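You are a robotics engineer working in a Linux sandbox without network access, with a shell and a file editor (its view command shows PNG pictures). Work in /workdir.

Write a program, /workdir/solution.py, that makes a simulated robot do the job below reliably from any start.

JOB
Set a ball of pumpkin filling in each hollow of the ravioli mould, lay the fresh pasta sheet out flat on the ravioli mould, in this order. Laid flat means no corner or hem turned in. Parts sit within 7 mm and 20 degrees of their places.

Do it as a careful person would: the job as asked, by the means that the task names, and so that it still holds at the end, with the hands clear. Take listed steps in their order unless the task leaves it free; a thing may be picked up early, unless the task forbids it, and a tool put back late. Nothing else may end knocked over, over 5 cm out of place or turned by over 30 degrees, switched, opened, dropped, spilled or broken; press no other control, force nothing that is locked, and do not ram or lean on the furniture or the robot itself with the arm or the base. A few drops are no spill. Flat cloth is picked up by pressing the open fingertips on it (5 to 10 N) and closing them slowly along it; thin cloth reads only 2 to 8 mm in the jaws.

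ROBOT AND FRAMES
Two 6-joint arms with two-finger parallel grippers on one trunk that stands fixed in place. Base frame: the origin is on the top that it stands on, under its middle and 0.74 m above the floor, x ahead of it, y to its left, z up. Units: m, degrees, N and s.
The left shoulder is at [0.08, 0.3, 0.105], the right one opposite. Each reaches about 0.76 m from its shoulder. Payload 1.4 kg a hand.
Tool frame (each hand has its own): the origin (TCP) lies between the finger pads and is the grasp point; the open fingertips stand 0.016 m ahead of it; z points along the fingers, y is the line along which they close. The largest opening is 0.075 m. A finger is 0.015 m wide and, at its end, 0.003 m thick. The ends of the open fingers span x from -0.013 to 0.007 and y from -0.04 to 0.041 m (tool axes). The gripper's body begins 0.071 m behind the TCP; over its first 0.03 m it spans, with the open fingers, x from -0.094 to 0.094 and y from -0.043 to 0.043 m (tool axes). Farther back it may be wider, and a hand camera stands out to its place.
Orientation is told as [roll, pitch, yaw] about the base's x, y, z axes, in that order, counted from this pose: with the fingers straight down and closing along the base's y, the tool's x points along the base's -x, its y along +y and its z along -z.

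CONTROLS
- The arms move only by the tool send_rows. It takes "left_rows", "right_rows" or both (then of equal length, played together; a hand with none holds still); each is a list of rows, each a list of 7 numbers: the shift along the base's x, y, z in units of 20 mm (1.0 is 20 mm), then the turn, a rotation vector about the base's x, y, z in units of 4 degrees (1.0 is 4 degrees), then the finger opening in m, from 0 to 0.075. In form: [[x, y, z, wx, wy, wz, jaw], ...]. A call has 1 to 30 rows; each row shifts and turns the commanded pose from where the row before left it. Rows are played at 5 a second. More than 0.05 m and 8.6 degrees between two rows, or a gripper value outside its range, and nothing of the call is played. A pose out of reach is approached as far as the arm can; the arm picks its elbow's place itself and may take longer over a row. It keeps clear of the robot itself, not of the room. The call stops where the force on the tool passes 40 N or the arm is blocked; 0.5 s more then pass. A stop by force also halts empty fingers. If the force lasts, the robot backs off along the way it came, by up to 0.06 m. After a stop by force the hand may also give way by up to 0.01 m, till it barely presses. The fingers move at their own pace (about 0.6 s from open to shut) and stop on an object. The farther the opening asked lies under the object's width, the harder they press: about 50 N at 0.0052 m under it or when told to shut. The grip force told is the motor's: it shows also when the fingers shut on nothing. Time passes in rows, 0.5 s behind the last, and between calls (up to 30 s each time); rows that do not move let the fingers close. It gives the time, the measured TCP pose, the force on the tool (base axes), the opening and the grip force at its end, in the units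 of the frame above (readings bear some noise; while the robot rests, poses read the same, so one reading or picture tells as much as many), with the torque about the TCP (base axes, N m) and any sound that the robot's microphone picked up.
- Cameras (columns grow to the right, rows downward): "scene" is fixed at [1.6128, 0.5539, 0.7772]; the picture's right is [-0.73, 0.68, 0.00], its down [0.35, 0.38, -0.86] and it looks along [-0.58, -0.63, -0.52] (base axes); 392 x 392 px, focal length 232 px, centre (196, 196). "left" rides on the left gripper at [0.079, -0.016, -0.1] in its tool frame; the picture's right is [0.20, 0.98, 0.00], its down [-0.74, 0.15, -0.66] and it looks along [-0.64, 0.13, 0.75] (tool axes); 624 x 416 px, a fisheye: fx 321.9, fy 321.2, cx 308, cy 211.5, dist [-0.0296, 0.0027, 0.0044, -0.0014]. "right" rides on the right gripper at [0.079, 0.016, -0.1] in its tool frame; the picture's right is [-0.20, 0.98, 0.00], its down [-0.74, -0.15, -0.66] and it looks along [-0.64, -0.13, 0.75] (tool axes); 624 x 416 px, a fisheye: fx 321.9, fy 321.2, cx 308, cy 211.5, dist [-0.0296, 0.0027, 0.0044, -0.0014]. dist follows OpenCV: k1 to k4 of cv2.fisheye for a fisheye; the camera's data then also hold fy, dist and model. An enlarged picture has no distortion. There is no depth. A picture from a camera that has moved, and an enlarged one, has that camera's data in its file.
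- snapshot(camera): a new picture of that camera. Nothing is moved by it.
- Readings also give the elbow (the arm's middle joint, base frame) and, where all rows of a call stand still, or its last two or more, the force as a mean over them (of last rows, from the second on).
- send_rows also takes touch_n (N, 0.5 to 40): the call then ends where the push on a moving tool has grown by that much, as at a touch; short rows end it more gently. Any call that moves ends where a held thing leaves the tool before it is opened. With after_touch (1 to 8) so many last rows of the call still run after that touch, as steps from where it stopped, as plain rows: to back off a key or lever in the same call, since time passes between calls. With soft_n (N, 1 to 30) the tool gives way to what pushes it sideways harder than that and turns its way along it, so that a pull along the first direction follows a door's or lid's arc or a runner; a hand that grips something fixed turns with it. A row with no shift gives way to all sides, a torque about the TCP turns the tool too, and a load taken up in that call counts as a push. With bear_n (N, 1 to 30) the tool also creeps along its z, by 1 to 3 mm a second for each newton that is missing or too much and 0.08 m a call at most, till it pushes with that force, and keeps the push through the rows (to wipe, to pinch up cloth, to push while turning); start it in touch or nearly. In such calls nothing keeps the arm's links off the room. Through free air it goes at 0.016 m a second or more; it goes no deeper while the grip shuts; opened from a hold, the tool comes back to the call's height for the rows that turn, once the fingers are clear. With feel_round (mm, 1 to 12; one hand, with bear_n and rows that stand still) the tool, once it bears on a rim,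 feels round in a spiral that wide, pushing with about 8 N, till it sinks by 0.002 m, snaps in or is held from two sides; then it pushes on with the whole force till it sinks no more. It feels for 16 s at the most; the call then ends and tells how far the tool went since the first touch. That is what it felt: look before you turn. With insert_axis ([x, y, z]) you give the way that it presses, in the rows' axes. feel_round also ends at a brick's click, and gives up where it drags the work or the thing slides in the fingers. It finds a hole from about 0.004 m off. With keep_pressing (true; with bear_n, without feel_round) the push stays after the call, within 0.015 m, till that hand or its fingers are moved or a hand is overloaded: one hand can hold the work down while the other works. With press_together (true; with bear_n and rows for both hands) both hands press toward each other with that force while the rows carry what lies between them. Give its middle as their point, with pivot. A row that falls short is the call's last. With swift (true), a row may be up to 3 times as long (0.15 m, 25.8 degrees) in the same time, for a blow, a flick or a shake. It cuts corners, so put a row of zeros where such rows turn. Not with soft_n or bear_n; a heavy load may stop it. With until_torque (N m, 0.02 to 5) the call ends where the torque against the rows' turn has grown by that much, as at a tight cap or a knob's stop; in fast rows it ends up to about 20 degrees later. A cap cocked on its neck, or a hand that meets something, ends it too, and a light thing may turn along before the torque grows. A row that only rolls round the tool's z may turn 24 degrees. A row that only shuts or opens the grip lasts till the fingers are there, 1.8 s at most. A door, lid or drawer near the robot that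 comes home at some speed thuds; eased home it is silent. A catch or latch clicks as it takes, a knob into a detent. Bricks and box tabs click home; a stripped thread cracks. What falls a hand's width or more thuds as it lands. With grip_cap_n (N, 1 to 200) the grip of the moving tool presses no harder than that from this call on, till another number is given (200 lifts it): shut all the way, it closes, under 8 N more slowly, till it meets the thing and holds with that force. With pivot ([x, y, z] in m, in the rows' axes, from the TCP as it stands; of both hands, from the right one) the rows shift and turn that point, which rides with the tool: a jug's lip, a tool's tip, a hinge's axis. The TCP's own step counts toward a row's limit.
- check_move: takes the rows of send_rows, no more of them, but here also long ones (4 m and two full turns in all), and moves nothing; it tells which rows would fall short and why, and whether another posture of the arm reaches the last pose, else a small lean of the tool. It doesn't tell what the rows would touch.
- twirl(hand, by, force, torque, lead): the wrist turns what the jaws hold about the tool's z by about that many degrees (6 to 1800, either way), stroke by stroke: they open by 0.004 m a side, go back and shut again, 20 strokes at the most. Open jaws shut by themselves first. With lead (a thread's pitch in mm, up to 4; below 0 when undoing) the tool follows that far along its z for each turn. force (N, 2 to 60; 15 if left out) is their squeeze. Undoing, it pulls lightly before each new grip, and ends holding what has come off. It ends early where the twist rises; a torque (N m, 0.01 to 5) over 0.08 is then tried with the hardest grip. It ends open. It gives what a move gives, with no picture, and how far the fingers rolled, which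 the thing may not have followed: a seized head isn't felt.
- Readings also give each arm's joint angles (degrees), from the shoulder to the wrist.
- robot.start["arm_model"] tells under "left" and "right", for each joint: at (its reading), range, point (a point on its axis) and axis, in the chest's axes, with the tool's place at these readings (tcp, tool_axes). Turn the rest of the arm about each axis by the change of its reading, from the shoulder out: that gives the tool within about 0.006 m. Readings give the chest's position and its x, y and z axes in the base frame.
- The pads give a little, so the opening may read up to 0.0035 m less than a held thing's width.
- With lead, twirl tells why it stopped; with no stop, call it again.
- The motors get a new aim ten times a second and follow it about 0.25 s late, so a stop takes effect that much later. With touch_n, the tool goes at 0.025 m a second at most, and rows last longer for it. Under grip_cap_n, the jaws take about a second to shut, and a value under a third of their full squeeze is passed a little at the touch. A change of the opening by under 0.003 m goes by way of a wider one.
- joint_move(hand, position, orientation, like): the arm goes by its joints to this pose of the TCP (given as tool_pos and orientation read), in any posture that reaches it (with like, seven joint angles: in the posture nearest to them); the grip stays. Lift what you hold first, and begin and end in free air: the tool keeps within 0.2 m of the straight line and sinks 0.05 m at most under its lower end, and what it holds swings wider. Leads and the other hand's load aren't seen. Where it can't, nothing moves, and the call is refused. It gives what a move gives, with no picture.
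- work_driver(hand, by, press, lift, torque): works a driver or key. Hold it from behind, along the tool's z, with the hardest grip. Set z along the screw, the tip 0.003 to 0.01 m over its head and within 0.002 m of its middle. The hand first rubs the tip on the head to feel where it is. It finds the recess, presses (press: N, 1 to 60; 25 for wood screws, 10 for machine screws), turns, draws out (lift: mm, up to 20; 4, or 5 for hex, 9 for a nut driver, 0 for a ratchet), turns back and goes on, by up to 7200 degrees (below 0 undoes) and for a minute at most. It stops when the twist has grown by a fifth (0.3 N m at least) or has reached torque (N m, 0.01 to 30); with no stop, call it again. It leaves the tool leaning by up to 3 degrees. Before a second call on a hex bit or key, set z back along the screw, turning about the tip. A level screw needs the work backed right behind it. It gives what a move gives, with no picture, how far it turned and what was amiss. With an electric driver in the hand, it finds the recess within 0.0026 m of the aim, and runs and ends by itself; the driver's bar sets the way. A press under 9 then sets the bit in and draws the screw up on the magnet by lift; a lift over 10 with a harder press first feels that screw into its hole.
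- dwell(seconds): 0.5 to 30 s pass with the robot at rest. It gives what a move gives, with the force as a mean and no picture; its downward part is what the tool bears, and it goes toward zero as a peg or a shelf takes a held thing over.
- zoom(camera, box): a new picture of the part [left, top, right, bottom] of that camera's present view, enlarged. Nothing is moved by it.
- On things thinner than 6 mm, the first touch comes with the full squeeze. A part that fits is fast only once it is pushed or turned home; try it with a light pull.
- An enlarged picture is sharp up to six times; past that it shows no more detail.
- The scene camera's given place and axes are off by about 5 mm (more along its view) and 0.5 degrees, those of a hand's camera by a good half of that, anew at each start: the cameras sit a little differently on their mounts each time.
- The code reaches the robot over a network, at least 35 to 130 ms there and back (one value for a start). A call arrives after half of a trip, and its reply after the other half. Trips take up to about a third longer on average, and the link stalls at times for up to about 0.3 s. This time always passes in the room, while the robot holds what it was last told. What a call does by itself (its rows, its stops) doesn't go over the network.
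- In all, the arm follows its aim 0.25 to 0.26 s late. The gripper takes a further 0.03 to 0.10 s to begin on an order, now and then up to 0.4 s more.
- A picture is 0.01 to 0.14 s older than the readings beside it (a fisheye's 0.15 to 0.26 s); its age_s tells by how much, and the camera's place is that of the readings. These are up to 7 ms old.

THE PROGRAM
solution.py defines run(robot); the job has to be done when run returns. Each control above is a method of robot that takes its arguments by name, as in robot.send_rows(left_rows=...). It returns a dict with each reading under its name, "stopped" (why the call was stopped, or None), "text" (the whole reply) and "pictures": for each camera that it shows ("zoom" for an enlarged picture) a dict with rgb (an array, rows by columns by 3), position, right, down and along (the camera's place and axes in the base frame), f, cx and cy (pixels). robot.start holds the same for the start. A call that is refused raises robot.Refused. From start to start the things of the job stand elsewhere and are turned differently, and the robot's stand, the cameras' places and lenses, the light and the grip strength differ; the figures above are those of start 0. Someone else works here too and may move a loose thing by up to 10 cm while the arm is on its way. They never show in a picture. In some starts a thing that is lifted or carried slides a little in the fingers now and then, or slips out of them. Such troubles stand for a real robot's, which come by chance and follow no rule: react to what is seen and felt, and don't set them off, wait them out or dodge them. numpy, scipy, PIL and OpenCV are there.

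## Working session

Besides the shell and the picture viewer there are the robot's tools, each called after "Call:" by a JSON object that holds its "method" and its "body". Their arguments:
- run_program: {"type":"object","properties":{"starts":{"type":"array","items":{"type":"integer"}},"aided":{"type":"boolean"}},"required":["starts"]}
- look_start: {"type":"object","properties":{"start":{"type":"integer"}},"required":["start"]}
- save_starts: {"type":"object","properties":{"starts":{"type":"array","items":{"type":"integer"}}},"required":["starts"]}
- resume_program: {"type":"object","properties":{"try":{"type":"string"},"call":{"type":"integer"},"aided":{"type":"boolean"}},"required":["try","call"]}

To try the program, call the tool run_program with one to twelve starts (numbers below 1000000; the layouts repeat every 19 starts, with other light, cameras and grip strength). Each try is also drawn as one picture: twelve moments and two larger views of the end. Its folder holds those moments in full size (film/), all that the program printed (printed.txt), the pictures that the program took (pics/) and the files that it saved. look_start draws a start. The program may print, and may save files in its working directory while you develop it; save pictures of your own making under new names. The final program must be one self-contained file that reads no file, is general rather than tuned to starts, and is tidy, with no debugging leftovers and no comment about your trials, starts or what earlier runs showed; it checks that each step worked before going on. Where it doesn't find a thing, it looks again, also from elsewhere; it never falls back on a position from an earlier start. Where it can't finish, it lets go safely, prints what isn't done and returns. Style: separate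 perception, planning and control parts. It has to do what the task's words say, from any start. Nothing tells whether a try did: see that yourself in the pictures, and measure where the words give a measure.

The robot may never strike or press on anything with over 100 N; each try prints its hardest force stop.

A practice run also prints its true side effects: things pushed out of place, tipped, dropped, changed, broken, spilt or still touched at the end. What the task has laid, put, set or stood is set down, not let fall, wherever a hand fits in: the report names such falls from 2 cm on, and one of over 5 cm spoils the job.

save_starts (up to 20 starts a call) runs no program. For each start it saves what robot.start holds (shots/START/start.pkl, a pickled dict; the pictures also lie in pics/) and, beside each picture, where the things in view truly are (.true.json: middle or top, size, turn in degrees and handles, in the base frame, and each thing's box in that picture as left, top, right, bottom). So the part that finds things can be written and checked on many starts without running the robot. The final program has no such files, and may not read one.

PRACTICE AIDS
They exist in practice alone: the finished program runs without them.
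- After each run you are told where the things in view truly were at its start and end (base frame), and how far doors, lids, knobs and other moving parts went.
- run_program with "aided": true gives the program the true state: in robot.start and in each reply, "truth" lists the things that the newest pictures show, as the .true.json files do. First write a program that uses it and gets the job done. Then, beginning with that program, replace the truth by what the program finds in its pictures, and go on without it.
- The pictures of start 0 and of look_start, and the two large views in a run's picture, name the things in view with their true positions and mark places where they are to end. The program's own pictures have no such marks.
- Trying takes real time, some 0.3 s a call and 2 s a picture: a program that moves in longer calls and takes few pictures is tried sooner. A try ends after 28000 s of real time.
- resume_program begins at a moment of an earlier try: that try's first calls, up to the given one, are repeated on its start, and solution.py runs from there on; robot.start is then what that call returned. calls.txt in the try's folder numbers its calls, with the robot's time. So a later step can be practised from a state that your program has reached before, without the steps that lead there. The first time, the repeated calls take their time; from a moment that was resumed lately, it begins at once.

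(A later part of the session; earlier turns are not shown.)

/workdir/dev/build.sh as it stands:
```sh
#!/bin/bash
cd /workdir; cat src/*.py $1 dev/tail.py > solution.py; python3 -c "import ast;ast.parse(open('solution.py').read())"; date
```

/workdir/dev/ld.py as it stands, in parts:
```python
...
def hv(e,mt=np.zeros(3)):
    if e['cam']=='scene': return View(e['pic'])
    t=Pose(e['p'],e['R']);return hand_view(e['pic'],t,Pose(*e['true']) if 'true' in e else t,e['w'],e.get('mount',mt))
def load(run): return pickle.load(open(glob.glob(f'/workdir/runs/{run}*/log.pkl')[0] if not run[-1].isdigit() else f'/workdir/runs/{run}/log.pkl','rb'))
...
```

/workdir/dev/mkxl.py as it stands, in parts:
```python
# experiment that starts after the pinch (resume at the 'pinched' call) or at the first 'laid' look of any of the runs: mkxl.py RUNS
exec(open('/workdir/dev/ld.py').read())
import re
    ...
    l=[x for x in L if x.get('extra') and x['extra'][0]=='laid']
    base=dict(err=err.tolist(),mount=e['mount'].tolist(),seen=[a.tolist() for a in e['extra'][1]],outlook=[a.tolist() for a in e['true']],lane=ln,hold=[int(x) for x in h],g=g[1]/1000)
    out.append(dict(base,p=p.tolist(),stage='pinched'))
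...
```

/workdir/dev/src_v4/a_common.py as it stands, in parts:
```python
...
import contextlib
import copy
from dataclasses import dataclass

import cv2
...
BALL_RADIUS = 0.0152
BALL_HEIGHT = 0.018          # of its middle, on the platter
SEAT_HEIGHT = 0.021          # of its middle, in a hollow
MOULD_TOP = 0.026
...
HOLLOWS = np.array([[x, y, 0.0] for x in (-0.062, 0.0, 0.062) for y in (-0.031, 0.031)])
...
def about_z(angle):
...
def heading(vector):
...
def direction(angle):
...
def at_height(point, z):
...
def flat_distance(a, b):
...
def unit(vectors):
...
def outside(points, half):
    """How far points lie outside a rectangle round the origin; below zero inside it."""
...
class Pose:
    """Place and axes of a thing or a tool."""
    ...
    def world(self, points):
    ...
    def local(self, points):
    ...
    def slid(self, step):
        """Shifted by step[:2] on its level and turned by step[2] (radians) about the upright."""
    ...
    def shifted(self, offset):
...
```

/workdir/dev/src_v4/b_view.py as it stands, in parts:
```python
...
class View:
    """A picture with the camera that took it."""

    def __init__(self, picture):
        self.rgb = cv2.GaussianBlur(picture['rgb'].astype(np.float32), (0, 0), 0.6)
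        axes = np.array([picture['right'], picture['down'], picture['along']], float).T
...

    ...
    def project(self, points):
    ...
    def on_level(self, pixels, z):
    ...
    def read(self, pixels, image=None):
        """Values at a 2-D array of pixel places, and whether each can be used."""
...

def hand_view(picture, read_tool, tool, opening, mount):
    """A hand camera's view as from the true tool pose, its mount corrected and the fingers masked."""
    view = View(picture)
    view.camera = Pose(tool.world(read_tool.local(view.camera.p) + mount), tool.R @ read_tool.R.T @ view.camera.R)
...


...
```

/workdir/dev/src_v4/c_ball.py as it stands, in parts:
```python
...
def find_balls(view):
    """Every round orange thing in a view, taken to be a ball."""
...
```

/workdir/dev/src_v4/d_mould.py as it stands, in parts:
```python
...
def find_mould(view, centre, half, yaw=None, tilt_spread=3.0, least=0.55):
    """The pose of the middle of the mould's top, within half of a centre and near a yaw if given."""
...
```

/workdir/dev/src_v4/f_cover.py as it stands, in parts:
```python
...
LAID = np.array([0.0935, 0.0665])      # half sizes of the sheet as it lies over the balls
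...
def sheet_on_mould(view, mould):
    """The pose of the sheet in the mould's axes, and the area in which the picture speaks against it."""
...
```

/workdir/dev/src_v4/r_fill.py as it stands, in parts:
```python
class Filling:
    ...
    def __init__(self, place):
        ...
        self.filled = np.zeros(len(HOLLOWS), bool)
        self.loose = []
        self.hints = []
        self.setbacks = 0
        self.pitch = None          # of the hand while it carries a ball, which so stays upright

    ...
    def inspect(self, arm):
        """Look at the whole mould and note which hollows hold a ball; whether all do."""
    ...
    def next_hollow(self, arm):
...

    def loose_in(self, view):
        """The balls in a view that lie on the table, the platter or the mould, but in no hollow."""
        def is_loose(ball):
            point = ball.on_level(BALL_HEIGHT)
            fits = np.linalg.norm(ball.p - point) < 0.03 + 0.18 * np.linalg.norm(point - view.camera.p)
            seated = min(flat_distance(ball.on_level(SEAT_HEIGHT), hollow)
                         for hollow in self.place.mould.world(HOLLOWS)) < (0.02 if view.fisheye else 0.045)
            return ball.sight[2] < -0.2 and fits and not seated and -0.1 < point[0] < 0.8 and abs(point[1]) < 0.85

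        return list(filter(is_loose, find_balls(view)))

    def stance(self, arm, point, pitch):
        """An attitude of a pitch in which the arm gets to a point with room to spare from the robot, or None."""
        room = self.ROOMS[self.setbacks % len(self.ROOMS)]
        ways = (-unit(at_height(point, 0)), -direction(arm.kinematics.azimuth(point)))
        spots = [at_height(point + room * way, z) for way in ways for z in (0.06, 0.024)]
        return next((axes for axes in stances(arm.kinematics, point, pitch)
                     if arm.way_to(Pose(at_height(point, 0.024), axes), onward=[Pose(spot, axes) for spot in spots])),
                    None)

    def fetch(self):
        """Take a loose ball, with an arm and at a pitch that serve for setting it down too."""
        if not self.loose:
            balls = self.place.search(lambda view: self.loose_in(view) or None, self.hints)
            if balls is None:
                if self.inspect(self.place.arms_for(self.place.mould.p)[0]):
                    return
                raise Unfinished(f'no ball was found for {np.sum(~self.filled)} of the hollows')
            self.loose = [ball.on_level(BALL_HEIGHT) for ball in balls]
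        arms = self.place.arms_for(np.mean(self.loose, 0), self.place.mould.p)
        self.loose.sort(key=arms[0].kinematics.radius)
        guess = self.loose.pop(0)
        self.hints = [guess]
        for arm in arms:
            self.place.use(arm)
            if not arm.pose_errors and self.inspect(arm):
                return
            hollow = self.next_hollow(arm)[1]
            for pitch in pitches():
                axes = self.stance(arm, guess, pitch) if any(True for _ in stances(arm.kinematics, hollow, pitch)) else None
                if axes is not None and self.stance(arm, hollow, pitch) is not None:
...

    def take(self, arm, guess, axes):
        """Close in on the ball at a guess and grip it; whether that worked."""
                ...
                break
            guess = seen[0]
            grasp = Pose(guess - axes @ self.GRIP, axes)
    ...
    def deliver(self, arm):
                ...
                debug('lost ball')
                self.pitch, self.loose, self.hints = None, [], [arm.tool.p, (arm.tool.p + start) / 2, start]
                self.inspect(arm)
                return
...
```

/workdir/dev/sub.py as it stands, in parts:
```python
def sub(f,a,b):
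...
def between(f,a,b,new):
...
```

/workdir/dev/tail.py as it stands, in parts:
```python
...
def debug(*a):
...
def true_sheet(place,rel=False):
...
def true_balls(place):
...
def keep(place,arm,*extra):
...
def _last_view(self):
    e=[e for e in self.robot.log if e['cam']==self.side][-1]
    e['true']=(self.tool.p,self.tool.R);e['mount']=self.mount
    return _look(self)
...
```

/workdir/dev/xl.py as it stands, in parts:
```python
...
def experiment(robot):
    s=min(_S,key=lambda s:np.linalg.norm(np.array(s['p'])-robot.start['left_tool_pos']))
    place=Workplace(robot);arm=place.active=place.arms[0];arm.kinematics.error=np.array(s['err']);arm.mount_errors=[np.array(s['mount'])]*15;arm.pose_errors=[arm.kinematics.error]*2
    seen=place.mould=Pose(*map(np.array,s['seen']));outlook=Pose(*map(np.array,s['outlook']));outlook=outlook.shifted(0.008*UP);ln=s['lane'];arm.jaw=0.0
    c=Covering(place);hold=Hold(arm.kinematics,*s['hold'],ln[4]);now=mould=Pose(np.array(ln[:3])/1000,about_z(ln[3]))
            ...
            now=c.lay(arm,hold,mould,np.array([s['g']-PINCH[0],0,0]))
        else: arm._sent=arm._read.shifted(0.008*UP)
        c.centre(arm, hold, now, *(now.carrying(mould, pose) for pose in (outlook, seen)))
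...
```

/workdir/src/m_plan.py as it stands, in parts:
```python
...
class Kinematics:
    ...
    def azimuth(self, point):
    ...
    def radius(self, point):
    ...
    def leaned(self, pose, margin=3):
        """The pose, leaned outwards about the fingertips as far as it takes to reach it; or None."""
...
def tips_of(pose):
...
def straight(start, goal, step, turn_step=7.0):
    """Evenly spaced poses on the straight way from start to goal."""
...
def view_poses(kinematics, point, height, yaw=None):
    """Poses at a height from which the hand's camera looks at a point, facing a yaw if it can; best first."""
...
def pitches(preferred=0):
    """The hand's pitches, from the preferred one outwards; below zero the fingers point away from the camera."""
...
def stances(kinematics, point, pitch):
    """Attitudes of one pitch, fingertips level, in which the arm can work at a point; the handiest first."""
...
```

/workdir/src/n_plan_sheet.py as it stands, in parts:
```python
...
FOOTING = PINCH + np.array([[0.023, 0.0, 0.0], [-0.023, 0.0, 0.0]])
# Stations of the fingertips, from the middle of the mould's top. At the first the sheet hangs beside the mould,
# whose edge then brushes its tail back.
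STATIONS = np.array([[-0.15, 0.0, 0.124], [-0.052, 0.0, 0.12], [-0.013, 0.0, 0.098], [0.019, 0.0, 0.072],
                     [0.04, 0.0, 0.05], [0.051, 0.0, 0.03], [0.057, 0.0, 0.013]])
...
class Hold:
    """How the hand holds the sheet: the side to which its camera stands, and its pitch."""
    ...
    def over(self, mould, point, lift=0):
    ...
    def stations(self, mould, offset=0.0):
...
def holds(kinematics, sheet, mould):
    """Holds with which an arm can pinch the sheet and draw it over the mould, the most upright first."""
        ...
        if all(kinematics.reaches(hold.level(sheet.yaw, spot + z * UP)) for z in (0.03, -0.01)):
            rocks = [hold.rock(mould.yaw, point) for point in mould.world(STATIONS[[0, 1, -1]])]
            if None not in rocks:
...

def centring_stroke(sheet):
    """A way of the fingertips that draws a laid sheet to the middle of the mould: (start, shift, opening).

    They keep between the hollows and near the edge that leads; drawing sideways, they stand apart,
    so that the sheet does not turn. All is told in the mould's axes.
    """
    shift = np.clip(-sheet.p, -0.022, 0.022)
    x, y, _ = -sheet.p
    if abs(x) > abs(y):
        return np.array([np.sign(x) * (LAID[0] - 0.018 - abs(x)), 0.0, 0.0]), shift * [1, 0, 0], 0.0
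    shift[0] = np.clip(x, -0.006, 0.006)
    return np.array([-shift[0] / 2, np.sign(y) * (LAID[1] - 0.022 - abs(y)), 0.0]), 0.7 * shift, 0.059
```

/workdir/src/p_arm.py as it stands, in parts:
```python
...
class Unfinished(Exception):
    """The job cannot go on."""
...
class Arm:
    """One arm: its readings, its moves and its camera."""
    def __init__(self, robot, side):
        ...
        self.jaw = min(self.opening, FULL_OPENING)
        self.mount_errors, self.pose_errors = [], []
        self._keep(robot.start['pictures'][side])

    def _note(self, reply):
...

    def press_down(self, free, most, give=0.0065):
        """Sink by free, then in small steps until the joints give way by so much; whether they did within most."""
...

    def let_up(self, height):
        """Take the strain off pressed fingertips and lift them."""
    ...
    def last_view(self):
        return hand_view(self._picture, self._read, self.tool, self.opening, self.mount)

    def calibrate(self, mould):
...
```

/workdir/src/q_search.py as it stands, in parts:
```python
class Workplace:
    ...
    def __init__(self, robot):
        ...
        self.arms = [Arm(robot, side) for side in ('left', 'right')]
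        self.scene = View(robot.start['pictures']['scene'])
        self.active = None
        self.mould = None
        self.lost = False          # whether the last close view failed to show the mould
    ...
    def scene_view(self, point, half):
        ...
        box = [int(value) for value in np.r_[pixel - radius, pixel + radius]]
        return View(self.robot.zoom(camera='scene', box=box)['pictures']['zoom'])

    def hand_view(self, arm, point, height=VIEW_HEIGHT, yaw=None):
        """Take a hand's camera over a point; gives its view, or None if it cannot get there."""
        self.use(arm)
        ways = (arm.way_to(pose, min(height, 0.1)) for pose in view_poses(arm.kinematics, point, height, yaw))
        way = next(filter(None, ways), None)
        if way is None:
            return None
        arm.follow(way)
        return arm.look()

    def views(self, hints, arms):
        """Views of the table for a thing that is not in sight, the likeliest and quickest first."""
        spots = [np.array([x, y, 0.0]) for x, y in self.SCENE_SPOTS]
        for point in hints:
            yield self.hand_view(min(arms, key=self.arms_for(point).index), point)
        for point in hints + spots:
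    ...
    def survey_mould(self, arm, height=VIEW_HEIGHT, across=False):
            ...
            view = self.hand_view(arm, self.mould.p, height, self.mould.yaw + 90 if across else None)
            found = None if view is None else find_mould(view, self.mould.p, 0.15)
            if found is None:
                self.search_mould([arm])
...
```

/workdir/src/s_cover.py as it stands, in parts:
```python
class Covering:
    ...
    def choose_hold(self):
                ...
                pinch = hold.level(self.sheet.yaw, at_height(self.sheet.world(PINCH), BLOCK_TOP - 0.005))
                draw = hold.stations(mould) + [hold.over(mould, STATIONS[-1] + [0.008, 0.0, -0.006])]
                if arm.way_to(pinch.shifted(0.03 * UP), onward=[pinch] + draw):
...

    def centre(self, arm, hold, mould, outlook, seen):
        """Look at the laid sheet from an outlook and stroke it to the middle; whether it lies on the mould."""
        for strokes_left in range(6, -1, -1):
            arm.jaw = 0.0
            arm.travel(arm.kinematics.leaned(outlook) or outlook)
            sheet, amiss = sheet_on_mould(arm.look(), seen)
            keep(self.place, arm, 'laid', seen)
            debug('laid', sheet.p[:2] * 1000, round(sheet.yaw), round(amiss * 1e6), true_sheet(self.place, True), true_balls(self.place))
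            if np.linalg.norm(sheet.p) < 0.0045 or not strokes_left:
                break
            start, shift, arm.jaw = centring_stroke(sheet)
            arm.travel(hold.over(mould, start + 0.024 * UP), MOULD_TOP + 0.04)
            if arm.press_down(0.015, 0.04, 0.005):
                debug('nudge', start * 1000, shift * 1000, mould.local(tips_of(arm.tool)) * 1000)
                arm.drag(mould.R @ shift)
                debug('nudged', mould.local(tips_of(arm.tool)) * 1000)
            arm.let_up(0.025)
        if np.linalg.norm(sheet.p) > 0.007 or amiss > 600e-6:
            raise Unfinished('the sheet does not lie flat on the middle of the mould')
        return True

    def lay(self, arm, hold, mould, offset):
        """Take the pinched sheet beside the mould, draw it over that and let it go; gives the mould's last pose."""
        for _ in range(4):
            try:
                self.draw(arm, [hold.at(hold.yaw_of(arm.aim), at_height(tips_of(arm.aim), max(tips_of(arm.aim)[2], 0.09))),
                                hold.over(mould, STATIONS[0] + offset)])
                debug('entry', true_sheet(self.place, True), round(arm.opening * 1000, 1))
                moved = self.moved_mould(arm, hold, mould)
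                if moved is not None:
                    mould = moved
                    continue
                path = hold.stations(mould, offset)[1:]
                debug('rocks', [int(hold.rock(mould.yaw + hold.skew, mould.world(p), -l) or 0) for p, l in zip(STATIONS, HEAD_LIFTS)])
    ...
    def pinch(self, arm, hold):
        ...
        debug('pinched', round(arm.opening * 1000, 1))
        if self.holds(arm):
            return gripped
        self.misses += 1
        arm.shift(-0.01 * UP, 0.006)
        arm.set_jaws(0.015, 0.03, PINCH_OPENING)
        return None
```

```bash
cd /workdir && cat > /tmp/e.py <<'EOF'
exec(open('dev/sub.py').read())
# colour balance
sub('a_common.py','''
UP = np''','''TABLE_TINT = np.array([0.15, 0.25])         # of the light wood: log of red over green and of green over blue

UP = np''')
sub('b_view.py','''    def __init__(self, picture):
        self.rgb = cv2.GaussianBlur(picture['rgb'].astype(np.float32), (0, 0), 0.6)''','''    def __init__(self, picture, gains=1.0):
        self.rgb = cv2.GaussianBlur(picture['rgb'] * np.float32(gains), (0, 0), 0.6)''')
sub('b_view.py','''def hand_view(picture, read_tool, tool, opening, mount):
    """A hand camera's view as from the true tool pose, its mount corrected and the fingers masked."""
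    view = View(picture)''','''def colour_gains(view):
    """Gains for red, green and blue that take the colour cast out of a view in which the table top prevails."""
    rows, columns = np.indices(view.usable.shape)
    points = view.on_level(np.dstack([columns, rows]), 0.0)
    colours = view.rgb[outside(points - [0.35, 0.0, 0.0], np.array([0.35, 0.6])) < 0]
    colours = colours[colours[:, 1] > 0.7 * np.percentile(colours[:, 1], 90)]
    redder, yellower = -np.median(np.diff(np.log(colours + 4)), 0) - TABLE_TINT
    return np.exp([-redder, 0.0, yellower])


def hand_view(picture, read_tool, tool, opening, mount, gains=1.0):
    """A hand camera's view as from the true tool pose, its mount corrected and the fingers masked."""
    view = View(picture, gains)''')
sub('p_arm.py','''        self.mount_errors, self.pose_errors = [], []
''','''        self.mount_errors, self.pose_errors = [], []
        self.gains = np.ones(3)
''')
sub('p_arm.py','''self.opening, self.mount)
''','''self.opening, self.mount, self.gains)

    def balanced_view(self):
        """The last view, which has to show mostly the table, after learning the camera's colour cast from it."""
        self.gains *= colour_gains(self.last_view())
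        debug('gains', self.gains * 100)
        return self.last_view()
''')
sub('q_search.py','''        self.scene = View(robot.start['pictures']['scene'])
''','''        self.scene = View(robot.start['pictures']['scene'])
        self.scene_gains = colour_gains(self.scene)
''')
sub('q_search.py',"['pictures']['zoom'])","['pictures']['zoom'], self.scene_gains)")
sub('q_search.py','''            found = None if view is None else find_mould(view, self.mould.p, 0.15)
''','''            if view is not None and not arm.pose_errors:
                view = arm.balanced_view()
            found = None if view is None else find_mould(view, self.mould.p, 0.15)
''')
between('q_search.py','''        self.use(arm)
        ways''','''    def views''','''        try:
            self.use(arm)
            ways = (arm.way_to(pose, min(height, 0.1)) for pose in view_poses(arm.kinematics, point, height, yaw))
            way = next(filter(None, ways), None)
            if way is not None:
                arm.follow(way)
                return arm.look()
        except Interrupted as reason:
            debug('view interrupted', reason)
            self.back_off()
        return None

''')
# filling
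sub('r_fill.py','''        self.loose = []
        self.hints = []
''','''        self.loose = []            # where balls were seen to lie
        self.sources = []          # where balls were gripped
        self.sightings = self.look_round([])
''')
between('r_fill.py','''    def loose_in''','''    def take(''','''    def loose_in(self, view):
        """The balls in a view that lie on the table, the platter or the mould, but in no hollow."""
        def is_loose(ball):
            point = ball.on_level(BALL_HEIGHT)
            distance = np.linalg.norm(point - view.camera.p)
            fits = np.linalg.norm(ball.p - point) < 0.03 + 0.18 * distance and (distance < 0.45 or not view.fisheye)
            seated = min(flat_distance(ball.on_level(SEAT_HEIGHT), hollow)
                         for hollow in self.place.mould.world(HOLLOWS)) < np.clip(0.12 * distance, 0.02, 0.045)
            return ball.sight[2] < -0.2 and fits and not seated and -0.1 < point[0] < 0.8 and abs(point[1]) < 0.85

        return list(filter(is_loose, find_balls(view)))

    def look_round(self, hints):
        """The places of loose balls, a list for each view of the table that shows some."""
        for view in self.place.views(hints, self.place.arms):
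            balls = [] if view is None else self.loose_in(view)
            if balls:
                yield [ball.on_level(BALL_HEIGHT) for ball in balls]

    def crowded(self, point, axes):
        """Whether another ball lies where the open fingers come down round a point."""
        fingers = np.array([self.OPENING / 2 + 0.005, 0.008])
        return any(outside((other - point) @ about_z(heading(axes[:, 1])), fingers) < BALL_RADIUS
                   for other in self.loose if flat_distance(other, point) > 0.022)

    def stance(self, arm, point, pitch, choosy=False):
        """An attitude of a pitch in which the arm gets to a point with room to spare from the robot, or None."""
        room = self.ROOMS[self.setbacks % len(self.ROOMS)]
        ways = (-unit(at_height(point, 0)), -direction(arm.kinematics.azimuth(point)))
        spots = [at_height(point + room * way, z) for way in ways for z in (0.06, 0.024)]
        for axes in stances(arm.kinematics, point, pitch):
            if not (choosy and self.crowded(point, axes)) and arm.way_to(
                    Pose(at_height(point, 0.024), axes), onward=[Pose(spot, axes) for spot in spots]):
                return axes
        return None

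    def fetch(self):
        """Take a loose ball, with an arm and at a pitch that serve for setting it down too."""
        self.loose = self.loose or next(self.sightings, [])
        if not self.loose:
            if self.inspect(self.place.arms_for(self.place.mould.p)[0]):
                return
            raise Unfinished(f'no ball was found for {np.sum(~self.filled)} of the hollows')
        middle = np.median(self.sources or self.loose, 0)
        arms = self.place.arms_for(middle, self.place.mould.p)
        self.loose.sort(key=lambda point: (flat_distance(point, middle) > 0.25, arms[0].kinematics.radius(point)))
        guess = self.loose[0]
        for arm in arms:
            self.place.use(arm)
            if not arm.pose_errors and self.inspect(arm):
                return
            hollow = self.next_hollow(arm)[1]
            for choosy, pitch in itertools.product((True, False), pitches()):
                if next(stances(arm.kinematics, hollow, pitch), None) is None:
                    continue
                axes = self.stance(arm, guess, pitch, choosy)
                if axes is not None and self.stance(arm, hollow, pitch) is not None:
                    self.pitch = pitch if self.take(arm, guess, axes, choosy) else None
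                    if self.pitch is None: debug('take failed', arm.side, guess * 1000, 'pitch', pitch, round(arm.opening * 1000, 1))
                    if not choosy: debug('crowded')
                    return
        debug('no stance', guess * 1000)
        self.loose.append(self.loose.pop(0))
        self.loose = self.loose[:-1]
        self.setbacks += 1

''')
sub('r_fill.py','''        self.loose.append(self.loose.pop(0))
        self.loose = self.loose[:-1]
''','''        self.loose.pop(0)
''')
between('r_fill.py','''    def take(''','''            guess = seen[0]''','''    def take(self, arm, guess, axes, choosy):
        """Close in on the ball at a guess and grip it; whether that worked."""
        arm.jaw = self.OPENING
        arm.travel(Pose(at_height(guess, self.HOVER + 0.005), axes), self.HOVER + 0.005)
        low = False
        for _ in range(5):
            seen = sorted((ball.p for ball in self.loose_in(arm.look()) if ball.whole > 0.4),
                          key=lambda point: flat_distance(point, guess))
            there = bool(seen) and flat_distance(seen[0], guess) < (0.015 if low else 0.04)
            if not low or not there:
                self.loose = seen + [old for old in self.loose
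                                     if all(flat_distance(old, new) > 0.03 for new in seen + [guess])]
            if not there or choosy and not low and self.crowded(seen[0], axes):
                break
''')
sub('r_fill.py','''                if self.holds(arm):
                    return True
''','''                if self.holds(arm):
                    self.loose = [other for other in self.loose if flat_distance(other, guess) > 0.022]
                    self.sources.append(guess)
                    self.sightings = self.look_round([np.median(self.sources, 0)])
                    return True
''')
sub('r_fill.py','''                self.pitch, self.loose, self.hints = None, [], [arm.tool.p, (arm.tool.p + start) / 2, start]
''','''                self.pitch, self.loose = None, []
                self.sightings = self.look_round([arm.tool.p, (arm.tool.p + start) / 2, self.sources[-1]])
''')
sub('a_common.py','import copy\n','import copy\nimport itertools\n')
# nudges
between('n_plan_sheet.py','def centring_stroke',None,'''def centring_stroke(sheet):
    """A stroke that draws a laid sheet to the middle of the mould: (start, shift, turn, opening).

    The fingertips keep between the hollows and near the edge that leads; drawing sideways, they stand apart
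    and so govern the sheet's turn as well. All is told in the mould's axes.
    """
    x, y, _ = shift = np.clip(-sheet.p, -0.022, 0.022)
    if abs(x) > abs(y) and (abs(sheet.yaw) < 9 or abs(x) > 0.01):
        return np.array([np.sign(x) * (LAID[0] - 0.018 - abs(x)), 0.0, 0.0]), shift * [1, 0, 0], 0.0, 0.0
    angle = -np.clip(sheet.yaw, -10, 10) * (abs(sheet.yaw) > 5)
    start = np.array([0.0, np.copysign(LAID[1] - 0.022 - abs(y), y), 0.0])
    shift += about_z(angle) @ start - start
    shift[0] = np.clip(shift[0], -0.012, 0.012)
    return start - [shift[0] / 2, 0.0, 0.0], shift, angle, 0.059
''')
between('s_cover.py','    def centre(','    def lay(','''    def centre(self, arm, hold, mould, outlook, seen):
        """Look at the laid sheet from an outlook and stroke it to the middle; whether it lies on the mould."""
        upright = Hold(arm.kinematics, hold.side, 0, hold.skew)
        mould = Pose(at_height(mould.p, MOULD_TOP), mould.R)
        slack, before, way = 0.001, None, None      # slack: the part of a stroke that the sheet does not follow
        for strokes_left in range(8, -1, -1):
            arm.jaw = 0.0
            arm.travel(arm.kinematics.leaned(outlook) or outlook)
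            sheet, amiss = sheet_on_mould(arm.look(), seen)
            keep(self.place, arm, 'laid', seen)
            debug('laid', sheet.p[:2] * 1000, round(sheet.yaw), round(amiss * 1e6), true_sheet(self.place, True), true_balls(self.place))
            near = np.linalg.norm(sheet.p) < (0.0035 if strokes_left > 5 else 0.0045)
            if near and abs(sheet.yaw) < 12 or not strokes_left:
                break
            if before is not None:
                slack = np.clip(slack - 0.6 * np.clip(sheet.p @ way, before @ way, 0.006), -0.002, 0.008)
            start, shift, angle, arm.jaw = centring_stroke(sheet)
            before, way = sheet.p, unit(shift)
            try:
                arm.travel(upright.over(mould, start + 0.024 * UP), MOULD_TOP + 0.04)
                if arm.press_down(0.015, 0.04, 0.005, 9):
                    debug('nudge', start * 1000, shift * 1000, round(angle), round(slack * 1000, 1), mould.local(tips_of(arm.tool)) * 1000, arm.force)
                    arm.drag(mould.R @ (shift + slack * way), angle)
                    debug('nudged', mould.local(tips_of(arm.tool)) * 1000, arm.force)
                arm.let_up(0.025)
            except Interrupted as reason:
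                debug('nudge interrupted', reason)
                self.place.back_off()
        if np.linalg.norm(sheet.p) > 0.007 or abs(sheet.yaw) > 20 or amiss > 600e-6:
            raise Unfinished('the sheet does not lie flat on the middle of the mould')
        return True

''')
between('p_arm.py','    def press_down','    def let_up','''    def press_down(self, free, most, give=0.0065, force=18):
        """Sink by free, then in small steps until the joints give way or the force grows by so much.

        Tells whether that happened within most.
        """
        start, trailing, unloaded = self.aim.p[2], 0.003, self.force[2]
        self.shift(-free * UP, 0.005)
        while True:
            lag = self.tool.p[2] - self.aim.p[2]
            trailing = min(trailing, lag)
            bears = lag - trailing >= give or lag - trailing >= 0.0025 and self.force[2] - unloaded >= force
            if bears or start - self.aim.p[2] > most:
                debug('bears', round((lag - trailing) * 1000, 1), round(self.force[2] - unloaded, 1))
                return bears
            self.shift(-0.0025 * UP)

    def drag(self, shift, angle=0.0):
        """Draw the pressed fingertips by a shift, leading them as far as friction makes them trail, and turn them."""
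        start, way = self.tool.p, unit(shift)
        for _ in range(7):
            left = np.linalg.norm(shift) - (self.tool.p - start) @ way
            if left < 0.0015 and not angle or flat_distance(self.tool.p, self.aim.p) > 0.03 or self.force @ way < -22:
                break
            step = self.aim.slid([*(0.8 * left + 0.001) * way[:2], np.radians(angle)])
            self.play(straight(self.aim, step, 0.005, 3.0))
            angle = 0.0

''')
sub('s_cover.py','''hold.over(mould, STATIONS[0] + offset)])''','''hold.over(mould, ENTRY + offset)])''')
sub('s_cover.py','''hold.stations(mould, offset)[1:]''','''hold.stations(mould, offset)''')
sub('n_plan_sheet.py','''# Stations of the fingertips, from the middle of the mould's top. At the first the sheet hangs beside the mould,
# whose edge then brushes its tail back.
STATIONS = np.array([[-0.15, 0.0, 0.124],''','''# Stations of the fingertips, from the middle of the mould's top. At the entry the sheet hangs free beside the mould,
# whose edge then brushes its tail back.
ENTRY = np.array([-0.15, 0.0, 0.142])
STATIONS = np.array([[-0.13, 0.0, 0.124],''')
sub('n_plan_sheet.py','mould.world(STATIONS[[0, 1, -1]])','mould.world([ENTRY, STATIONS[1], STATIONS[-1]])')
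sub('s_cover.py','draw = hold.stations(mould) + [','draw = [hold.over(mould, ENTRY), *hold.stations(mould), ')
sub('dev/mkxl.py',"place=Workplace(robot);","place=Workplace(robot);place.arms[0].gains=np.array(s['gains']);")
sub('dev/mkxl.py',"base=dict(","base=dict(gains=(e['gains'] if 'gains' in e else colour_gains(hv(e))).tolist(),")
sub('dev/mkxl.py',"else: arm._sent=arm._read.shifted(0.008*UP)","else: arm._sent=arm._read")
sub('dev/mkxl.py',"outlook=outlook.shifted(0.008*UP);","")
sub('dev/tail.py',"e['mount']=self.mount","e['mount']=self.mount;e['gains']=self.gains.copy()")
sub('dev/ld.py',"e.get('mount',mt))","e.get('mount',mt),e.get('gains',1.0))")
EOF
python3 /tmp/e.py && sed -i 's/STATIONS\[\[0,1,-1\]\]/np.array([ENTRY,STATIONS[1],STATIONS[-1]])/; s/for b in (-10,20)/for b in (20,)/' /tmp/h.py && python3 /tmp/h.py | tr '\n' ' ' && python3 dev/mkxl.py 040_start25 040_start37 040_start20 040_start23 && dev/build.sh dev/xl.py
```

```text
0 [[(1, -24, [(4.0), 0, 0]), 5]] 1 [[(-1, 0, [(8.0), 0, 0]), 15]] 2 [[(1, -20, [0, 0, 0]), 5]] 3 [[(1, -20, [0, 0, 0]), 5]] 4 [[(1, -20, [0, 0, 0]), 5]] 5 [[(1, -20, [0, 0, 0]), 5]] 6 [[(1, -20, [(4.0), 0, 0]), 5]] 7 [[(1, -20, [(12.0), 0, 0]), 5]] 8 [[(1, -20, [(8.0), 0, 0]), 5]] 9 [[(-1, 0, [(8.0), 0, 0]), 18]] 10 [[(1, -20, [(4.0), 0, 0]), 5]] 11 [[(1, -20, [(4.0), 0, 0]), 5]] 12 [[(1, -20, [(8.0), 0, 0]), 5]] 13 [[(1, -20, [(8.0), 0, 0]), 5]] 14 [[(-1, 0, [(8.0), 0, 0]), 21]] 15 [[(1, -20, [0, 0, 0]), 5]] 16 [[(1, -20, [(16.0), 0, 0]), 5]] 17 [[(1, -20, [(12.0), 0, 0]), 5]] 18 [[(1, -20, [(20.0), 0, 0]), 5]] 040_start25 pinched at call 216 laid at c231 276s
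040_start37 pinched at call 409 laid at c424 383s
040_start20 pinched at call 268 laid at c283 311s
040_start23 pinched at call 196 laid at c210 246s
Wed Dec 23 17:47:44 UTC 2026
```

Call:
{"method": "resume_program", "body": {"try": "040_start25", "call": 231, "aided": true}}

```text
start 25: the program ran to its end; ended at 381 s after 94 calls; force stops 0; side effects: none; picture: runs/041_start25/film.png
truly, at the start (base frame, m): ravioli mould middle [0.396, 0.1, 0.013], turned 42.0 degrees; pumpkin filling ball middle [0.171, -0.208, 0.018], turned 57.0 degrees; pumpkin filling ball middle [0.21, -0.15, 0.018], turned 10.0 degrees; pumpkin filling ball middle [0.254, -0.1, 0.018], turned -111.0 degrees; pumpkin filling ball middle [0.115, -0.158, 0.018], turned -44.0 degrees; pumpkin filling ball middle [0.151, -0.107, 0.018], turned -165.0 degrees; pumpkin filling ball middle [0.195, -0.056, 0.018], turned 49.0 degrees; fresh pasta sheet middle [0.598, 0.287, 0.024], its own corners [[0.578, 0.18, 0.001], [0.703, 0.309, 0.001], [0.617, 0.396, 0.029], [0.494, 0.266, 0.001]], 98% lying open; ravioli mould top [0.396, 0.1, 0.026], turned 42.0 degrees; pasta board middle [0.615, 0.334, 0.014], turned 76.0 degrees; white platter middle [0.183, -0.129, 0.006], turned 52.0 degrees
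truly, at the end (base frame, m): ravioli mould middle [0.396, 0.1, 0.013], turned 42.0 degrees; fresh pasta sheet middle [0.391, 0.1, 0.032], its own corners [[0.376, -0.013, 0.027], [0.5, 0.125, 0.028], [0.403, 0.208, 0.024], [0.294, 0.087, 0.027]], 97% lying open; ravioli mould top [0.396, 0.1, 0.026], turned 42.0 degrees; white platter middle [0.183, -0.129, 0.006], turned 52.0 degrees; pasta board middle [0.615, 0.334, 0.014], turned 76.0 degrees
```

Call:
{"method": "resume_program", "body": {"try": "040_start37", "call": 424, "aided": true}}

```text
start 37: the program ran to its end; ended at 418 s after 35 calls; force stops 0; side effects: none; picture: runs/042_start37/film.png
truly, at the start (base frame, m): ravioli mould middle [0.409, 0.084, 0.013], turned 26.0 degrees; pumpkin filling ball middle [0.156, -0.214, 0.018], turned 45.0 degrees; pumpkin filling ball middle [0.208, -0.165, 0.018], turned -3.0 degrees; pumpkin filling ball middle [0.261, -0.126, 0.018], turned -123.0 degrees; pumpkin filling ball middle [0.112, -0.153, 0.018], turned -56.0 degrees; pumpkin filling ball middle [0.159, -0.111, 0.018], turned -177.0 degrees; pumpkin filling ball middle [0.213, -0.071, 0.018], turned 37.0 degrees; fresh pasta sheet middle [0.598, 0.286, 0.026], its own corners [[0.577, 0.175, 0.017], [0.707, 0.308, 0.013], [0.617, 0.396, 0.029], [0.494, 0.265, 0.001]], 99% lying open; ravioli mould top [0.409, 0.084, 0.026], turned 26.0 degrees; pasta board middle [0.619, 0.306, 0.014], turned 68.0 degrees; white platter middle [0.186, -0.14, 0.006], turned 39.0 degrees
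truly, at the end (base frame, m): ravioli mould middle [0.409, 0.084, 0.013], turned 26.0 degrees; fresh pasta sheet middle [0.408, 0.087, 0.032], its own corners [[0.356, -0.011, 0.027], [0.519, 0.074, 0.027], [0.455, 0.185, 0.025], [0.305, 0.09, 0.031]], 96% lying open; ravioli mould top [0.409, 0.084, 0.026], turned 26.0 degrees; pasta board middle [0.619, 0.306, 0.014], turned 68.0 degrees; white platter middle [0.186, -0.14, 0.006], turned 39.0 degrees
```

Call:
{"method": "resume_program", "body": {"try": "040_start20", "call": 283, "aided": true}}

```text
start 20: the program ran to its end; ended at 331 s after 23 calls; force stops 0; side effects: none; picture: runs/043_start20/film.png
truly, at the start (base frame, m): ravioli mould middle [0.206, 0.22, 0.013], turned -95.0 degrees; pumpkin filling ball middle [0.104, 0.591, 0.018], turned -90.0 degrees; pumpkin filling ball middle [0.102, 0.52, 0.018], turned -137.0 degrees; pumpkin filling ball middle [0.092, 0.455, 0.018], turned 102.0 degrees; pumpkin filling ball middle [0.178, 0.579, 0.018], turned 169.0 degrees; pumpkin filling ball middle [0.175, 0.516, 0.018], turned 48.0 degrees; pumpkin filling ball middle [0.165, 0.45, 0.018], turned -98.0 degrees; fresh pasta sheet middle [0.131, -0.076, 0.016], its own corners [[0.069, 0.018, 0.001], [0.07, -0.172, 0.001], [0.191, -0.166, 0.029], [0.191, 0.018, 0.032]], 95% lying open; pasta board middle [0.187, -0.112, 0.014], turned -109.0 degrees; white platter middle [0.136, 0.518, 0.006], turned -95.0 degrees
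truly, at the end (base frame, m): ravioli mould middle [0.206, 0.22, 0.013], turned -95.0 degrees; fresh pasta sheet middle [0.204, 0.221, 0.032], its own corners [[0.15, 0.319, 0.027], [0.134, 0.132, 0.027], [0.262, 0.128, 0.027], [0.269, 0.306, 0.027]], 97% lying open; ravioli mould top [0.206, 0.22, 0.026], turned -95.0 degrees; white platter middle [0.136, 0.518, 0.006], turned -95.0 degrees; pasta board middle [0.187, -0.112, 0.014], turned -109.0 degrees
```

```bash
cd /workdir; for r in runs/04[123]_*; do echo == $r; grep -v "stops so far" $r/dbg.txt | sed -E 's/ +/ /g; s/ top .*//' | cut -c1-170; done
```

```text
== runs/041_start25
[4 278s] laid [ 4.5 -4.6] 11 182 TRUE [4,-5,6] [[86,73,-1],[-98,42,0],[-72,-82,-5],[84,-55,1]] 0.96
[9 286s] bears 4.1 14.6
[9 286s] nudge [-1.2 39.9 0. ] [2.4 4. 0. ] -10 1.0 [-0.6 39. 10.6] [ 2.7 -2.2 13. ]
[10 287s] nudged [-0.1 44.4 10.8] [ 2.7 -2.2 13.8]
[15 291s] laid [ 3.2 -4.8] 12 179 TRUE [4,-5,6] [[86,73,0],[-98,42,0],[-72,-82,-5],[84,-56,1]] 0.97
[20 299s] bears 4.1 15.2
[20 299s] nudge [-1.9 39.7 0. ] [3.7 4.1 0. ] -10 2.0 [-1.4 38.6 10.6] [ 3.8 -2.6 13.9]
[23 302s] nudged [ 0.8 45.2 11.7] [-1.1 3.6 8.3]
[28 306s] laid [ 3. -3.6] 11 147 TRUE [4,-5,6] [[88,73,0],[-97,45,1],[-74,-80,-4],[85,-56,1]] 0.97
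[33 314s] bears 4.3 14.0
[33 314s] nudge [-2. 40.9 0. ] [4.1 3. 0. ] -10 2.4 [-0.9 40.1 10.6] [ 3.2 -3.8 13.7]
[36 317s] nudged [ 1.7 46.5 11.7] [-0.8 2.9 9.3]
[41 322s] laid [ 3.4 -3.3] 10 102 TRUE [4,-4,6] [[89,72,1],[-96,47,1],[-75,-78,-4],[85,-58,1]] 0.96
[46 329s] bears 3.7 15.3
[46 329s] nudge [-1.9 41.2 0. ] [3.7 2.7 0. ] -10 2.0 [-1. 40. 10.2] [ 2.6 -3.1 14.4]
[48 332s] nudged [ 1.5 46.2 10.9] [-1.5 1.8 10.3]
[53 336s] laid [ 2.9 -4.4] 9 103 TRUE [4,-4,6] [[90,71,1],[-95,48,1],[-75,-78,-3],[84,-59,1]] 0.96
[58 343s] bears 4.0 13.9
[58 343s] nudge [-1.7 40.1 0. ] [3.3 3.9 0. ] -9 1.5 [-1. 38.9 10.9] [ 2.5 -2.6 14. ]
[61 346s] nudged [ 0.1 44.9 11.3] [-2.1 3.4 9.5]
[66 351s] laid [ 3. -4.1] 9 90 TRUE [4,-3,6] [[90,71,1],[-95,48,1],[-76,-77,-3],[84,-59,1]] 0.96
[71 358s] bears 3.9 14.5
[71 358s] nudge [-1.6 40.4 0. ] [3.2 3.7 0. ] -9 2.2 [-0.9 39.1 10.4] [ 2.5 -3.2 16.3]
[74 362s] nudged [ 1. 45.4 11.8] [-1.3 3.1 9.6]
[79 366s] laid [ 3.1 -3.5] 8 77 TRUE [4,-3,6] [[90,71,1],[-95,50,1],[-77,-76,-3],[84,-59,1]] 0.96
[84 373s] bears 4.0 16.1
[84 373s] nudge [-1.4 41. 0. ] [2.8 3.1 0. ] -8 2.6 [-0.9 40. 10.3] [ 2. -2.5 14.9]
[86 376s] nudged [ 1.1 45.2 11.4] [ 2.4 -1.9 14. ]
[91 380s] laid [ 3.2 -3. ] 8 74 TRUE [4,-3,6] [[90,71,1],[-94,51,2],[-77,-76,-2],[84,-59,1]] 0.97
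== runs/042_start37
[4 385s] laid [ 9. -9.5] 15 476 TRUE [6,-12,6] [[82,70,1],[-99,26,1],[-62,-93,-14],[103,-40,-1]] 0.94
[11 394s] bears 5.2 8.1
[11 394s] nudge [ 1.5 35. 0. ] [-2.9 9. 0. ] -10 1.0 [ 0.3 34.7 1.8] [ 2.9 -3.6 7.3]
[13 397s] nudged [-2.7 42.9 2.1] [-4. 3.7 1.4]
[18 400s] laid [-2.3 -5.3] 8 19 TRUE [-4,-6,6] [[83,65,1],[-102,47,-1],[-85,-79,-4],[91,-49,6]] 0.96
[25 410s] bears 4.0 9.1
[25 410s] nudge [-4. 39.2 0. ] [8. 4.9 0. ] -8 3.6 [-5.7 39.5 1.9] [ 3.6 -2.3 8.6]
[27 413s] nudged [ 4.7 47.2 2.6] [-0.1 1.8 3.1]
[32 417s] laid [ 1. -1.9] 4 25 TRUE [0,-3,6] [[89,62,1],[-94,57,1],[-86,-71,-1],[91,-51,5]] 0.96
== runs/043_start20
[4 313s] laid [ 2.5 -6.4] 2 0 TRUE [4,-4,6] [[98,59,1],[-90,58,3],[-83,-70,0],[96,-61,1]] 0.99
[12 323s] bears 2.7 16.3
[12 323s] nudge [ 1.3 38.1 0. ] [-2.5 6.4 0. ] 0 1.0 [ 1.7 40.1 1.4] [ 1.4 -1.3 17.3]
[15 326s] nudged [-2.8 45.7 1.5] [ 6.1 3.1 20.7]
[20 330s] laid [-1.1 1.1] 3 25 TRUE [1,2,6] [[94,64,1],[-94,64,1],[-87,-64,1],[91,-55,1]] 0.97
```

```bash
cd /workdir && cat > dev/xp.py <<'EOF'
_drag=Arm.drag
def _d(self,*a):
    self.look();self.robot.zoom(camera='scene',box=_BOX(self));_drag(self,*a);self.look()
    raise Unfinished('enough')
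def _BOX(arm):
    v=View(arm.robot.start['pictures']['scene']);u=v.project(arm.tool.p);return [int(u[0]-25),int(u[1]-25),int(u[0]+25),int(u[1]+25)]
Arm.drag=_d
EOF
dev/build.sh "dev/xl.py dev/xp.py"
```

```text
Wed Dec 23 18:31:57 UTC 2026
```

Call:
{"method": "resume_program", "body": {"try": "040_start25", "call": 231, "aided": true}}

```text
start 25: the program ran to its end; ended at 288 s after 16 calls; force stops 0; side effects: rv sheet is still touched; picture: runs/044_start25/film.png
truly, at the start (base frame, m): ravioli mould middle [0.396, 0.1, 0.013], turned 42.0 degrees; pumpkin filling ball middle [0.171, -0.208, 0.018], turned 57.0 degrees; pumpkin filling ball middle [0.21, -0.15, 0.018], turned 10.0 degrees; pumpkin filling ball middle [0.254, -0.1, 0.018], turned -111.0 degrees; pumpkin filling ball middle [0.115, -0.158, 0.018], turned -44.0 degrees; pumpkin filling ball middle [0.151, -0.107, 0.018], turned -165.0 degrees; pumpkin filling ball middle [0.195, -0.056, 0.018], turned 49.0 degrees; fresh pasta sheet middle [0.598, 0.287, 0.024], its own corners [[0.578, 0.18, 0.001], [0.703, 0.309, 0.001], [0.617, 0.396, 0.029], [0.494, 0.266, 0.001]], 98% lying open; ravioli mould top [0.396, 0.1, 0.026], turned 42.0 degrees; pasta board middle [0.615, 0.334, 0.014], turned 76.0 degrees; white platter middle [0.183, -0.129, 0.006], turned 52.0 degrees
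truly, at the end (base frame, m): ravioli mould middle [0.396, 0.1, 0.013], turned 42.0 degrees; fresh pasta sheet middle [0.39, 0.101, 0.032], its own corners [[0.38, -0.012, 0.025], [0.497, 0.134, 0.026], [0.395, 0.209, 0.021], [0.297, 0.085, 0.027]], 97% lying open; ravioli mould top [0.396, 0.1, 0.026], turned 42.0 degrees; white platter middle [0.183, -0.129, 0.006], turned 52.0 degrees; pasta board middle [0.615, 0.334, 0.014], turned 76.0 degrees
Not done: enough
```

```bash
cd /workdir && python3 dev/pics.py 2 416 044_start25:4,10-20; grep -E "bears|nudge" runs/044_start25/dbg.txt
```

```text
['start25 c4 278s', 'start25 c10 286s', 'start25 c11 286s', 'start25 c13 288s']
[9 286s] bears 4.1 13.3
[9 286s] nudge [-1.3 40.   0. ] [2.5 3.9 0. ] -10 1.0 [-0.9 39.1 10.4] [ 3.9 -3.6 12.8]
```

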